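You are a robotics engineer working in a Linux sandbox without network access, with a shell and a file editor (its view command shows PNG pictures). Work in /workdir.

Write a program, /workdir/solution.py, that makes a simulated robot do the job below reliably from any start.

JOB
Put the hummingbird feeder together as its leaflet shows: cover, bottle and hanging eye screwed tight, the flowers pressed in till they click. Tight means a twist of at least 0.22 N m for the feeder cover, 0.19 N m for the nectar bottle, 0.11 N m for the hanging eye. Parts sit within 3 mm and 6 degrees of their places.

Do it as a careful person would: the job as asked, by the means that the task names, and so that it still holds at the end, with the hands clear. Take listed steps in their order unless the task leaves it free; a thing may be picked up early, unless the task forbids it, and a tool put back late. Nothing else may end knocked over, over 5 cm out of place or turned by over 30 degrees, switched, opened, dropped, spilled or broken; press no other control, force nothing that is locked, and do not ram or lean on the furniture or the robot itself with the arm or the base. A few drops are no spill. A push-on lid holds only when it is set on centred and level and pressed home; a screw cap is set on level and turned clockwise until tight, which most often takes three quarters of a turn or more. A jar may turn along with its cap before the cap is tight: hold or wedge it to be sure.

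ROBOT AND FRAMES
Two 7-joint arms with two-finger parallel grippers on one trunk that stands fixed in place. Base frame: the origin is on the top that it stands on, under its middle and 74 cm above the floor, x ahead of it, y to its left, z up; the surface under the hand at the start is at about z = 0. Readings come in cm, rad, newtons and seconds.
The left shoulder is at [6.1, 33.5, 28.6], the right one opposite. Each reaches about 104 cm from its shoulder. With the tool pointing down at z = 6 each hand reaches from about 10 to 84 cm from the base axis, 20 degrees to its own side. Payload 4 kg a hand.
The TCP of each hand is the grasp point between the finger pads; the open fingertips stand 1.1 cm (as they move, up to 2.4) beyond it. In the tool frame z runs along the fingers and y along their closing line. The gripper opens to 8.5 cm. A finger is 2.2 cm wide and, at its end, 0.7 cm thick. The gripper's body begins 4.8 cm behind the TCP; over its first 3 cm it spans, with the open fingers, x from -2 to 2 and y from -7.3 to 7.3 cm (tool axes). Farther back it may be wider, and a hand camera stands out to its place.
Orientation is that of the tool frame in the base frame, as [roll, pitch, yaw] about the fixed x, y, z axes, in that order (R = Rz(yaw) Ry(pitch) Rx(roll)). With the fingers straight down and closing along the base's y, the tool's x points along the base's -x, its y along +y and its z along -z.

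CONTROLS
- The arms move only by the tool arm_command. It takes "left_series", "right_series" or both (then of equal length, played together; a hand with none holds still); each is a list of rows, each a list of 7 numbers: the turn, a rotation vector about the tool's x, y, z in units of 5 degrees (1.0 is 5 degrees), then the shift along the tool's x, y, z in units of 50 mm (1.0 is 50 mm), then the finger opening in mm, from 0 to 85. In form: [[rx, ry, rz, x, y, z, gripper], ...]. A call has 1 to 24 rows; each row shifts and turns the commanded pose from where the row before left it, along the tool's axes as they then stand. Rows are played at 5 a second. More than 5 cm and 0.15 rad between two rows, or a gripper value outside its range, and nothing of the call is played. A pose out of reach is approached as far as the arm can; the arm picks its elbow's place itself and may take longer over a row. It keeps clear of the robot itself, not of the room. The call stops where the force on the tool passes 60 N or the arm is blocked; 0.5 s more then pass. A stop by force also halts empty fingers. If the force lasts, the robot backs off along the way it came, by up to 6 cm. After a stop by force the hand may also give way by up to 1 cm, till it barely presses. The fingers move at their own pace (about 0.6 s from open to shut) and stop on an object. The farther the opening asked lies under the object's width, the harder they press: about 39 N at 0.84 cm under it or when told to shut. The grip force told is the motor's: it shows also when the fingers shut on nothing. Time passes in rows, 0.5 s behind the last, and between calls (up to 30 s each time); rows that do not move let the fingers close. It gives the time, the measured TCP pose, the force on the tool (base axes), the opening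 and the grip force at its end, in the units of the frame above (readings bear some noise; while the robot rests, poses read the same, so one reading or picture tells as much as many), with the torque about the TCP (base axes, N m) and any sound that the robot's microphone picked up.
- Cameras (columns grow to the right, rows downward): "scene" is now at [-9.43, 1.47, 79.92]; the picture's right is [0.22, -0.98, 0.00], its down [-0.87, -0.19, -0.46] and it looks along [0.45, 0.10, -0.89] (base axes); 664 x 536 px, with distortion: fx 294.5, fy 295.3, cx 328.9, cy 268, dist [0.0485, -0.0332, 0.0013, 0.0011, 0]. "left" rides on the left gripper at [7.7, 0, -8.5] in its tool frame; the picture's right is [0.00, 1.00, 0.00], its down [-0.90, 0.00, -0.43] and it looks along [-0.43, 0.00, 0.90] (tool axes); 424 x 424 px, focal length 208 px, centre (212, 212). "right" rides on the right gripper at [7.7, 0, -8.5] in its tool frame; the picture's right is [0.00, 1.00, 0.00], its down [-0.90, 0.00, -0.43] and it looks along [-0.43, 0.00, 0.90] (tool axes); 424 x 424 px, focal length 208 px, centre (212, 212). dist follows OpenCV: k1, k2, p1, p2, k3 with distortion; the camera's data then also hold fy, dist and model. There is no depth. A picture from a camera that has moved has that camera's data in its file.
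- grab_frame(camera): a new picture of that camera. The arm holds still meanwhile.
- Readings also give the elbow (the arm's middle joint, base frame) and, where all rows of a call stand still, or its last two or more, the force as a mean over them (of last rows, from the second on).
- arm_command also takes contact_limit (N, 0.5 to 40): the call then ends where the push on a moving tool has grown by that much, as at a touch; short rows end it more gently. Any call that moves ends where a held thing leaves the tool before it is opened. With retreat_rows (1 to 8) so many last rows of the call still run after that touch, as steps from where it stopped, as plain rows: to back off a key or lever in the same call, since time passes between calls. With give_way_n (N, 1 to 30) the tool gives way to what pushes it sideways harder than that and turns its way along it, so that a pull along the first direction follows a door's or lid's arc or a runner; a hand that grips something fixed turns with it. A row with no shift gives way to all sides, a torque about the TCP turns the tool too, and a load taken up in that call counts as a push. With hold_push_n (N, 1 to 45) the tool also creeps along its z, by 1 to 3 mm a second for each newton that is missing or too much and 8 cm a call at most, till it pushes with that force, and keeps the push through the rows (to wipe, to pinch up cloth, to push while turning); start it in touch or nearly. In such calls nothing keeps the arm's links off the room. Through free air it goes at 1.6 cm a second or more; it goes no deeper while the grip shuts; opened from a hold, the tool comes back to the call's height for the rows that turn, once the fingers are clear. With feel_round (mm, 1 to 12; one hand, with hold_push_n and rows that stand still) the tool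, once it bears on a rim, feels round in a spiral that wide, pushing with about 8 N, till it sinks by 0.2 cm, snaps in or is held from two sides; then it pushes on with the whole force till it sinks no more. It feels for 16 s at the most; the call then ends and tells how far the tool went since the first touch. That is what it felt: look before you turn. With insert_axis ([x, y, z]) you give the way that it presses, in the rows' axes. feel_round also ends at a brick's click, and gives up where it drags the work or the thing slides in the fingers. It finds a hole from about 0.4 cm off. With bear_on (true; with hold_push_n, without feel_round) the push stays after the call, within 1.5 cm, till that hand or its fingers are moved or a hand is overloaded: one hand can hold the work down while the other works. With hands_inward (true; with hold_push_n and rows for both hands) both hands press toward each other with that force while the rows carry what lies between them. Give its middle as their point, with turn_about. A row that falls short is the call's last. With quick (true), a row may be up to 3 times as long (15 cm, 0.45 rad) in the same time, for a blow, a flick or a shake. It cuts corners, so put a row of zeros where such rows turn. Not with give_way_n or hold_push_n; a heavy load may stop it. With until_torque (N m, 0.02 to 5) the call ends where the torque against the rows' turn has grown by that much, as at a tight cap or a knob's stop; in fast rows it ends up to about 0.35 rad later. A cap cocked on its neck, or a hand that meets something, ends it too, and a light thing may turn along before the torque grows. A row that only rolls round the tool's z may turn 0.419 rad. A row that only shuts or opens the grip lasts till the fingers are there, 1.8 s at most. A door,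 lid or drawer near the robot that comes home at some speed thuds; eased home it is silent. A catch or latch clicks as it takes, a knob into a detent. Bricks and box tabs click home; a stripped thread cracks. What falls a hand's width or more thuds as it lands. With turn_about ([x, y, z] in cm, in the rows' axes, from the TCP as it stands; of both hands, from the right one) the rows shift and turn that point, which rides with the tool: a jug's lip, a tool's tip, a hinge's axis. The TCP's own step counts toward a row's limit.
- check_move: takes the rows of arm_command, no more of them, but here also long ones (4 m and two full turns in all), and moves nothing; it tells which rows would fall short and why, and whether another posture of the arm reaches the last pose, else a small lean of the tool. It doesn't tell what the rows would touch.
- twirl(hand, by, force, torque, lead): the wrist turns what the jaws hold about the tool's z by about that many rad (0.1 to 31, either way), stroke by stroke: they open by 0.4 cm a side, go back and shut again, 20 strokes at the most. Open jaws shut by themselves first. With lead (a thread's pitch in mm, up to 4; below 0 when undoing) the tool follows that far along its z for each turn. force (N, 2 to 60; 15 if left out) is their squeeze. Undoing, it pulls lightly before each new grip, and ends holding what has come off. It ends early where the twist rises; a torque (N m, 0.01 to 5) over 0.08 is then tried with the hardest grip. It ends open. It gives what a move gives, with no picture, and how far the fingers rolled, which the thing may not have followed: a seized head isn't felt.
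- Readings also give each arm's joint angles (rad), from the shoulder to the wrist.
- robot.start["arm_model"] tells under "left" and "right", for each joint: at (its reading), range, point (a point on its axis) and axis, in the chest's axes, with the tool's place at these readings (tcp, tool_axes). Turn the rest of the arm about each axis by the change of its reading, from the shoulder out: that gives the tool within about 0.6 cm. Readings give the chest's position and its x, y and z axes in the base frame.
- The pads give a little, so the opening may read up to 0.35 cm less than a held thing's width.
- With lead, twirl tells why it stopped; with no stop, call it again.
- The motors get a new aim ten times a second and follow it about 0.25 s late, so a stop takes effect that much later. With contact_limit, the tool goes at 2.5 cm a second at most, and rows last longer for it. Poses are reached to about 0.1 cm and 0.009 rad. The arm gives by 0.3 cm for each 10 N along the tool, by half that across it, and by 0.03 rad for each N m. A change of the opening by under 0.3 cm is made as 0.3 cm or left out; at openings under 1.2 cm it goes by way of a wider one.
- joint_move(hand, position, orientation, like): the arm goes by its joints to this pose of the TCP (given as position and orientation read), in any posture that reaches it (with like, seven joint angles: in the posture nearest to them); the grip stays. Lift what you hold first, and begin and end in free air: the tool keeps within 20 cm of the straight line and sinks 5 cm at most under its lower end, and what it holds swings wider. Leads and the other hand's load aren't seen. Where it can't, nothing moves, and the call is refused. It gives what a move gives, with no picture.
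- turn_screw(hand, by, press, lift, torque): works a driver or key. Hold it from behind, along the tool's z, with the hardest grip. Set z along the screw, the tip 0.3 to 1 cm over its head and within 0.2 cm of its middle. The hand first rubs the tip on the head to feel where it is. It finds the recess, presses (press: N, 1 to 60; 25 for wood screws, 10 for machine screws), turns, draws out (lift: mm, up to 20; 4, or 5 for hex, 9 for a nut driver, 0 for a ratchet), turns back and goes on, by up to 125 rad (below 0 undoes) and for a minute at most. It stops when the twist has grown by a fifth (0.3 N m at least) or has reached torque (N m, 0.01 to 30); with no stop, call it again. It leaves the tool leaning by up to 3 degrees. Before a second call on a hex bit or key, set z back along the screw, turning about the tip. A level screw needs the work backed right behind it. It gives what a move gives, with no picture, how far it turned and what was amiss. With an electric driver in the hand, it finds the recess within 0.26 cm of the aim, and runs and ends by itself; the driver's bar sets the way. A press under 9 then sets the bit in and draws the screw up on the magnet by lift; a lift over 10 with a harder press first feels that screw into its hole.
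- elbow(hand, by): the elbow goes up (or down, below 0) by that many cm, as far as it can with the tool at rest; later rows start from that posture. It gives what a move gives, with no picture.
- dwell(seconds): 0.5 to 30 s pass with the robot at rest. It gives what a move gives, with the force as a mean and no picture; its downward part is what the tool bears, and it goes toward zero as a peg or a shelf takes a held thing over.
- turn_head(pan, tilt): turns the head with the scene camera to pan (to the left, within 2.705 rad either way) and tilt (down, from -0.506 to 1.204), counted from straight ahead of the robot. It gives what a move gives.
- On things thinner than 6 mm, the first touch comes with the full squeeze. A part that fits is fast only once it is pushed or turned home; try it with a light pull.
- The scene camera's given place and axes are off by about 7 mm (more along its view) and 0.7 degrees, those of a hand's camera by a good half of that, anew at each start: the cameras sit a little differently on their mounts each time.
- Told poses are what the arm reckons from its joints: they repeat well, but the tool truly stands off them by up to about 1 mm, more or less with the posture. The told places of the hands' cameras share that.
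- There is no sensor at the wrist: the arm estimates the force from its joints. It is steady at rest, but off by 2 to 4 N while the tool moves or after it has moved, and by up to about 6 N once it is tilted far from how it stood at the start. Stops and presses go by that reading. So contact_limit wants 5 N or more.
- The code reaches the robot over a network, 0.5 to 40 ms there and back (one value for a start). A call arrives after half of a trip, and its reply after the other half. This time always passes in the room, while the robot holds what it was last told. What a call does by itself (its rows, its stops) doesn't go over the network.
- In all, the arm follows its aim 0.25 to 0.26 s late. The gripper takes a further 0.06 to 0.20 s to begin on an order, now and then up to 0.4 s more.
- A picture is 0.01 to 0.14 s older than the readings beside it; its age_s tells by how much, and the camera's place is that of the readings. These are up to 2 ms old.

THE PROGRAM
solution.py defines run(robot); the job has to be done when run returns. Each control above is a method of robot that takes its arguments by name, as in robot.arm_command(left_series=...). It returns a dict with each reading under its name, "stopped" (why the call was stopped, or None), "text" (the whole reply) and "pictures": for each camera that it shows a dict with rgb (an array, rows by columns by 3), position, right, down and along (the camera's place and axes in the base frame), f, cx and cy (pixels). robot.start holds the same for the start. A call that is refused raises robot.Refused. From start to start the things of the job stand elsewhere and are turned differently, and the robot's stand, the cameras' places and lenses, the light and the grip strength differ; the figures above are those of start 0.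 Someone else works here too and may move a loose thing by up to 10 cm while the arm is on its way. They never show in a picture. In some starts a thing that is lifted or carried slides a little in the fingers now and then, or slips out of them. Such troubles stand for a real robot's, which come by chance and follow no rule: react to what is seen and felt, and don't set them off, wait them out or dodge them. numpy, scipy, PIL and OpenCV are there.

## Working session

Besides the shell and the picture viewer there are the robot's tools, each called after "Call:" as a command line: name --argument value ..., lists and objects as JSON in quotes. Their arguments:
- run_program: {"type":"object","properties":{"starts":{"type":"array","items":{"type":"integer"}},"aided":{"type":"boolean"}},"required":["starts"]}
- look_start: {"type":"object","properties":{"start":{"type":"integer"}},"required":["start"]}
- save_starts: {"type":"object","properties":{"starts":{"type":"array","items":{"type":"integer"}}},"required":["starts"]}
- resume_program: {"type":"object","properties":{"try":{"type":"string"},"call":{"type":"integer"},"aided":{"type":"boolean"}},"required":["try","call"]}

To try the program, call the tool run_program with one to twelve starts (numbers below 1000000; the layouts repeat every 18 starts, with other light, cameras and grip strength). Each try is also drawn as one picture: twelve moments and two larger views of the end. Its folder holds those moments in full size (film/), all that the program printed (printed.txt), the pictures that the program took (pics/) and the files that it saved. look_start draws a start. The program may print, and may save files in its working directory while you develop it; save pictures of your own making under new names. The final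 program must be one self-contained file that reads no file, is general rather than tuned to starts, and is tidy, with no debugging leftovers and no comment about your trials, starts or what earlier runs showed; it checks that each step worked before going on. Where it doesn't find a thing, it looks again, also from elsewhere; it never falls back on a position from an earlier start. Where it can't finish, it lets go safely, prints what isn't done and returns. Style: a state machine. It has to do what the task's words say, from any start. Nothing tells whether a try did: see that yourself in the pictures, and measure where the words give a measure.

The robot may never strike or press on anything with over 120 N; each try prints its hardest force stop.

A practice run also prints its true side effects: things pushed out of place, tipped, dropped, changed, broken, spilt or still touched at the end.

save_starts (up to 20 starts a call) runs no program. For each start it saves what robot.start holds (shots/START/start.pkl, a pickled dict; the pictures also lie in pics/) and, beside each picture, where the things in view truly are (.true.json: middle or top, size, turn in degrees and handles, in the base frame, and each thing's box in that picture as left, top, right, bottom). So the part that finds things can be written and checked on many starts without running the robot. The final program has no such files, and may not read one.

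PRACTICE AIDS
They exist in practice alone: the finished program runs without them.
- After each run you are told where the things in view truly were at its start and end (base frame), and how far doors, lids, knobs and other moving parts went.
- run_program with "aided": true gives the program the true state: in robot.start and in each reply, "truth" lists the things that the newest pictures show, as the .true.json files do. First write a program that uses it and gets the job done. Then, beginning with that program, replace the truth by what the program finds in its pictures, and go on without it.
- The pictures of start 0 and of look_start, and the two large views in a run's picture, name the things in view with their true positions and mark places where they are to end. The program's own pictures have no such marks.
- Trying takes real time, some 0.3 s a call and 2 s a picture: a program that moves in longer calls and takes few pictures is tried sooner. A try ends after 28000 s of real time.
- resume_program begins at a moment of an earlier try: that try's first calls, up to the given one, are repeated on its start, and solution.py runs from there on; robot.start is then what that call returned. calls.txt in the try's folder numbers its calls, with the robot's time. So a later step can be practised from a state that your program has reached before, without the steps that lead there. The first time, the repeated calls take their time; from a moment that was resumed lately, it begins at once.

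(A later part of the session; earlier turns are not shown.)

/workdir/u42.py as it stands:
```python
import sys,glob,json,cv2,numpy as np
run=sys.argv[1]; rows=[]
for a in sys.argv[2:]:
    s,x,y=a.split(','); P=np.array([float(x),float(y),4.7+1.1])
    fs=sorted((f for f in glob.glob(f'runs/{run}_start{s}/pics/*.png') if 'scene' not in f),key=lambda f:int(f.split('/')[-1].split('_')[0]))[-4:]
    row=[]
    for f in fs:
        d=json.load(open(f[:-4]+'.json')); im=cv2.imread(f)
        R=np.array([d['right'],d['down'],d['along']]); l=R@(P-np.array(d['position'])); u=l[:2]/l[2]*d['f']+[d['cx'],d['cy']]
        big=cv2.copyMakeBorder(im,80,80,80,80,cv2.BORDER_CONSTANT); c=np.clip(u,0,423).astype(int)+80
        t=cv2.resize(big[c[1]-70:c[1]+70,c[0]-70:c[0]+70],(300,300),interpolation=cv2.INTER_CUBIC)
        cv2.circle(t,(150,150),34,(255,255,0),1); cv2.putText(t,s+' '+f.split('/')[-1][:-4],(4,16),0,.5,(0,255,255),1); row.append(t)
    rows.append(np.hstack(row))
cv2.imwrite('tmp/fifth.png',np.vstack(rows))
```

View /workdir/tmp/fifth.png

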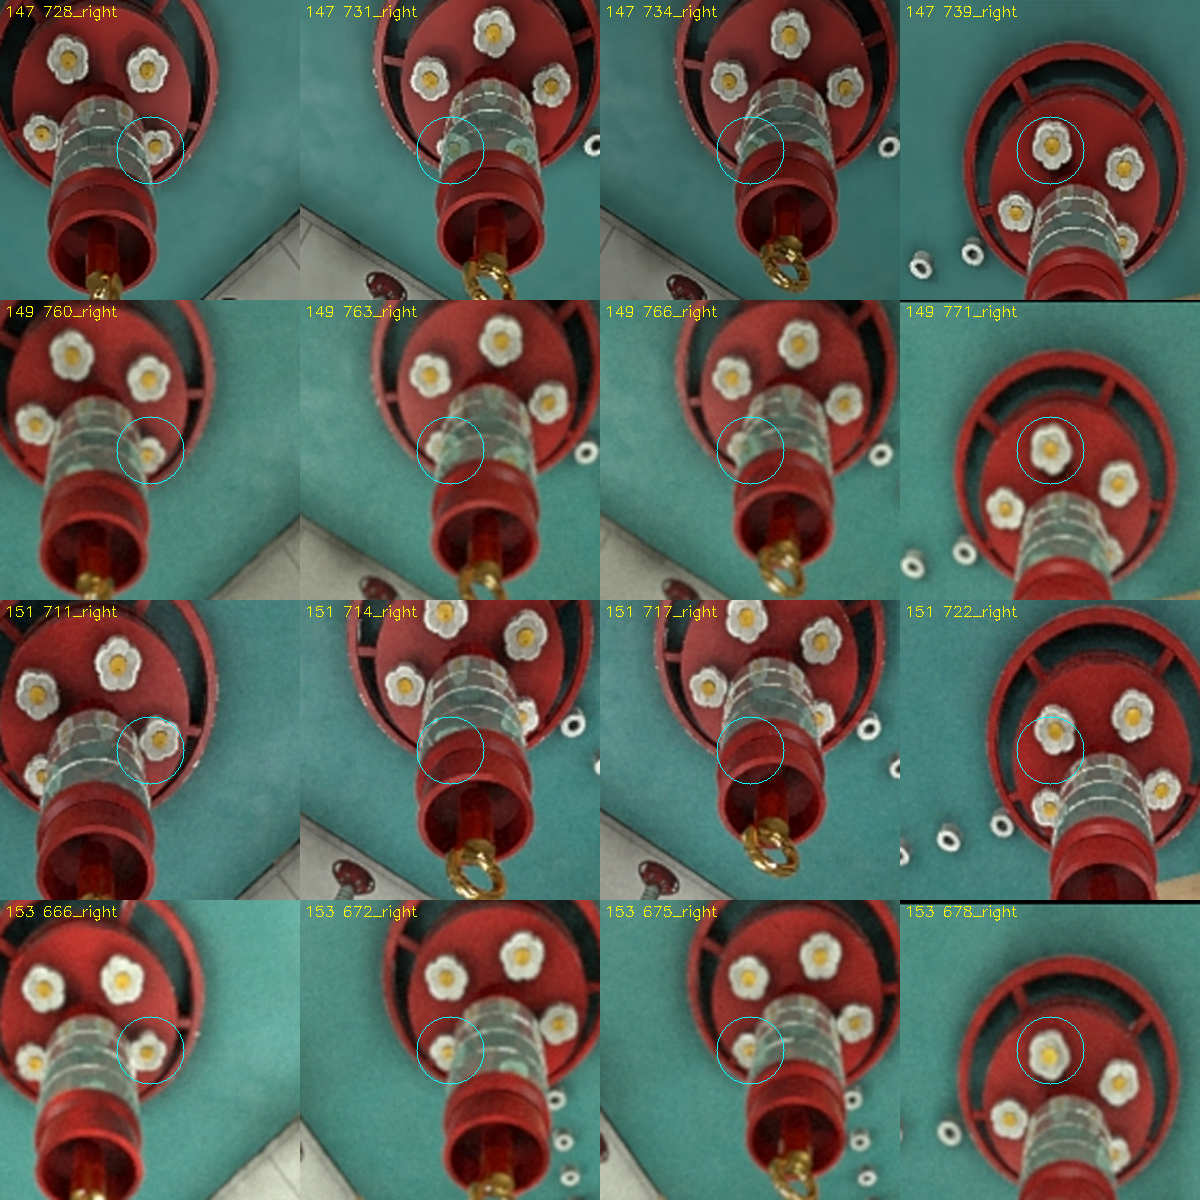

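```bash
cd /workdir && awk '$2>90 && $2<170' runs/043_start147/calls.txt | awk '{printf "%s:%s:%s ", $1,$2,substr($4,1,4)}'; echo; ls runs/043_start147/pics | grep png | sort -n | sed -n '20,36p' | tr '\n' ' '; echo; echo; grep grab runs/043_start155/calls.txt | awk '{printf "%s:%s ", $1,$2}'; echo; ls runs/043_start155/pics | grep png | sort -n | tr '\n' ' '; cat mont.py
```

```text
57:90.8:chec 58:96.2:arm_ 59:101.3:arm_ 60:101.3:grab 61:101.5:chec 62:104.5:arm_ 63:104.5:grab 64:122.8:chec 65:124.9:arm_ 66:124.9:chec 67:124.9:grab 68:126.2:arm_ 69:126.2:grab 70:126.4:chec 71:127.1:arm_ 72:127.8:arm_ 73:129.9:arm_ 74:130.6:arm_ 75:131.3:arm_ 76:132.1:arm_ 77:132.8:arm_ 78:133.5:arm_ 79:134.4:arm_ 80:135.3:arm_ 81:136.2:arm_ 82:137.3:arm_ 83:138.4:arm_ 84:138.6:chec 85:142.9:arm_ 86:142.9:grab 87:143.0:chec 88:144.3:arm_ 89:144.3:grab 90:144.6:chec 91:149.9:arm_ 92:155.0:arm_ 93:155.0:grab 94:155.2:chec 95:159.9:arm_ 96:160.1:chec 97:165.4:arm_ 
105_right.png 108_right.png 114_right.png 121_left.png 124_left.png 128_left.png 131_left.png 134_left.png 144_right.png 146_right.png 151_right.png 157_right.png 159_right.png 169_right.png 173_right.png 184_left.png 186_left.png 

5:4.2 8:5.7 11:10.3 14:11.8 21:25.6 24:27.1 29:40.8 32:42.3 35:45.9 38:49.0 42:57.4 50:76.3 55:97.5 58:100.6 61:119.0 64:120.5 69:132.4 77:154.5 80:158.1 83:160.4 91:185.5 93:186.8 102:194.0 107:198.8 109:199.9 119:212.0 123:223.6 132:252.4 134:254.4 145:263.9 152:274.3 154:275.6 170:308.2 173:312.3 196:346.7 199:351.1 203:356.8 205:358.0 217:368.1 222:372.4 224:373.5 239:393.1 241:394.3 247:399.8 252:402.5 254:404.3 266:421.6 268:422.9 275:428.9 280:433.3 282:435.3 291:447.5 293:448.7 307:460.8 312:465.7 314:467.8 327:496.0 329:497.4 336:503.6 356:544.1 358:545.4 371:555.5 379:571.0 381:571.8 410:605.5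 413:607.0 416:610.8 419:612.5 425:626.0 428:628.3 433:642.0 436:644.4 439:648.4 443:665.2 446:666.7 451:680.5 454:682.1 463:706.4 466:707.9 469:710.5 472:712.0 475:716.7 478:718.2 482:729.0 490:755.3 493:758.8 496:760.4 505:785.0 507:786.2 518:795.2 523:798.6 525:799.9 535:815.0 537:816.2 549:826.8 561:852.1 563:853.9 576:868.0 579:871.5 628:966.8 631:970.8 641:999.7 643:1001.0 654:1010.5 661:1018.2 663:1019.3 675:1032.9 678:1036.9 686:1071.2 688:1072.9 698:1081.8 711:1106.4 713:1107.7 723:1116.2 731:1129.7 733:1131.0 746:1145.9 748:1147.2 839:1332.9 844:1341.6 847:1343.0 852:1356.6 
000_left.png 000_right.png 000_scene.png 005_right.png 009_right.png 012_right.png 016_right.png 025_left.png 028_left.png 035_left.png 038_left.png 042_left.png 045_left.png 050_left.png 061_right.png 068_right.png 071_right.png 075_right.png 078_right.png 084_right.png 095_left.png 098_left.png 101_left.png 112_right.png 114_right.png 123_right.png 129_right.png 131_right.png 142_right.png 147_right.png 158_left.png 160_left.png 172_left.png 179_left.png 181_left.png 199_right.png 203_right.png 228_right.png 231_right.png 235_right.png 237_right.png 250_right.png 255_right.png 257_right.png 273_right.png 275_right.png 281_right.png 286_right.png 289_right.png 301_right.png 303_right.png 311_right.png 316_right.png 318_right.png 327_right.png 330_right.png 344_right.png 349_right.png 351_right.png 365_right.png 367_right.png 375_right.png 396_right.png 398_right.png 412_right.png 420_right.png 422_right.png 452_right.png 455_right.png 458_right.png 461_right.png 468_left.png 471_left.png 476_left.png 479_left.png 483_left.png 487_left.png 490_left.png 495_left.png 498_left.png 508_right.png 511_right.png 514_right.png 517_right.png 520_right.png 523_right.png 528_right.png 536_left.png 539_left.png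 542_left.png 552_right.png 554_right.png 565_right.png 570_right.png 572_right.png 583_right.png 585_right.png 597_right.png 611_right.png 613_right.png 627_right.png 630_right.png 681_right.png 684_right.png 694_left.png 696_left.png 708_left.png 715_left.png 717_left.png 729_left.png 732_left.png 741_right.png 743_right.png 753_right.png 766_right.png 768_right.png 778_right.png 787_right.png 789_right.png 802_right.png 804_right.png 898_right.png 903_right.png 906_right.png 911_right.png import sys,glob,pickle,cv2; from tools import montage
d=sorted(glob.glob('runs/*'))[-1] if sys.argv[1]=='-' else glob.glob('runs/'+sys.argv[1]+'*')[0]
ims=[pickle.load(open(f'{d}/{k}.pkl','rb'))['rgb'][80:360,72:352][::-1,::-1,::-1] for k in sys.argv[2:]]
cv2.imwrite('tmp/a.png',montage(ims,4,1.3))
```

```bash
cd /workdir && cat > u43.py <<'EOF'
import sys,glob,cv2,numpy as np
# u43.py RUN start:call,call,... ...
rows=[]
for a in sys.argv[2:]:
    s,cs=a.split(':'); d=f'runs/{sys.argv[1]}_start{s}'
    grabs=[l.split() for l in open(d+'/calls.txt') if 'grab' in l]
    fs=sorted((f for f in glob.glob(d+'/pics/*.png') if '/000_' not in f),key=lambda f:int(f.split('/')[-1].split('_')[0]))
    assert len(fs)==len(grabs),(len(fs),len(grabs))
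    m={g[0]:(f,g[1]) for g,f in zip(grabs,fs)}; row=[]
    for c in cs.split(','):
        im=cv2.resize(cv2.imread(m[c][0]),(300,300)); cv2.putText(im,f'{s} c{c} {m[c][1]}s '+m[c][0].split('_')[-1][0],(4,16),0,.5,(0,255,255),1); row.append(im)
    rows.append(np.hstack(row))
cv2.imwrite('tmp/a.png',np.vstack(rows))
EOF
python3 u43.py 043 147:67,69,86,89 155:371,379,381,410 && awk '$1>=379 && $1<=411 {printf "%s:%s:%s ", $1,$2,substr($4,1,4)}' runs/043_start155/calls.txt; echo; awk '$1>=336 && $1<=379 {printf "%s:%s:%s ", $1,$2,substr($4,1,4)}' runs/043_start155/calls.txt
```

```text
379:571.0:grab 380:571.8:arm_ 381:571.8:grab 382:572.7:arm_ 383:573.4:arm_ 384:574.3:arm_ 385:575.9:arm_ 386:576.6:arm_ 387:577.3:arm_ 388:578.1:arm_ 389:578.8:arm_ 390:579.6:arm_ 391:580.5:arm_ 392:581.9:arm_ 393:582.6:arm_ 394:583.4:arm_ 395:584.1:arm_ 396:585.0:arm_ 397:585.8:arm_ 398:586.5:arm_ 399:587.2:arm_ 400:589.6:arm_ 401:590.5:arm_ 402:591.7:arm_ 403:592.4:arm_ 404:593.4:arm_ 405:594.5:arm_ 406:596.4:chec 407:597.5:arm_ 408:604.7:join 409:605.4:arm_ 410:605.5:grab 411:605.6:chec 
336:503.6:grab 337:504.3:arm_ 338:506.7:chec 339:508.6:arm_ 340:517.2:join 341:524.9:join 342:526.6:arm_ 343:526.6:chec 344:527.6:arm_ 345:528.3:arm_ 346:529.1:arm_ 347:529.8:arm_ 348:530.5:arm_ 349:531.3:arm_ 350:533.1:arm_ 351:534.0:arm_ 352:535.2:arm_ 353:540.7:chec 354:544.0:arm_ 355:544.1:chec 356:544.1:grab 357:545.3:arm_ 358:545.4:grab 359:545.5:chec 360:546.3:arm_ 361:547.0:arm_ 362:547.8:arm_ 363:549.7:arm_ 364:550.4:arm_ 365:551.2:arm_ 366:551.9:arm_ 367:552.7:arm_ 368:553.4:arm_ 369:554.3:arm_ 370:555.5:arm_ 371:555.5:grab 372:556.3:arm_ 373:559.5:chec 374:560.7:arm_ 375:565.7:join 376:570.0:join 377:570.9:arm_ 378:570.9:chec 379:571.0:grab 
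```

View /workdir/tmp/a.png

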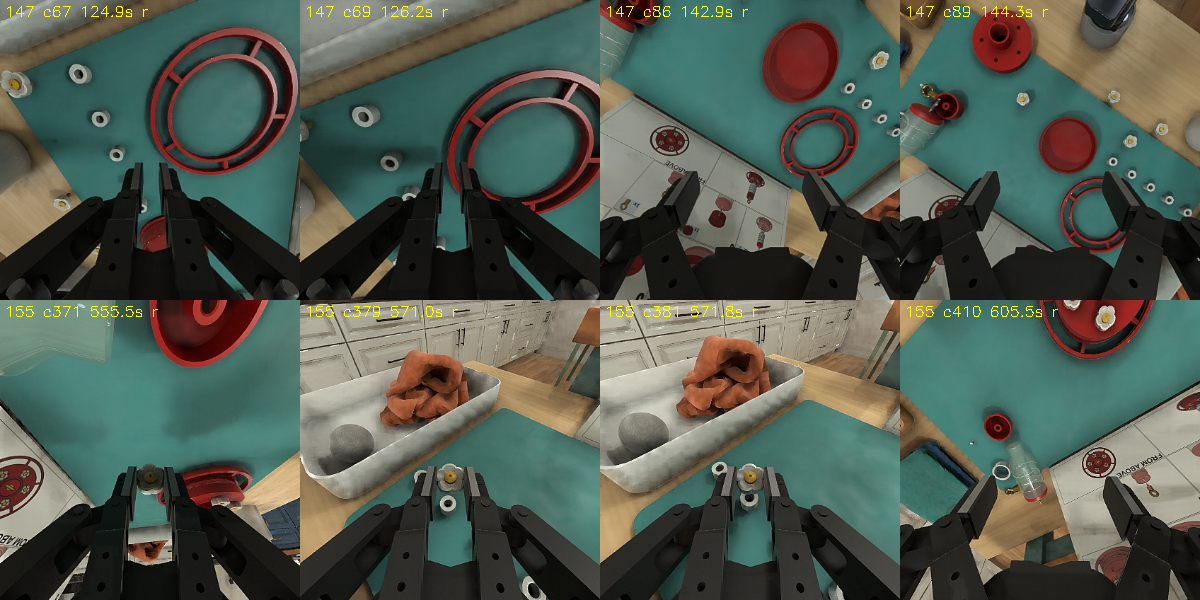

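```bash
cd /workdir && cmp solution.py tmp/solution_043.py && echo same
```

```text
same
```

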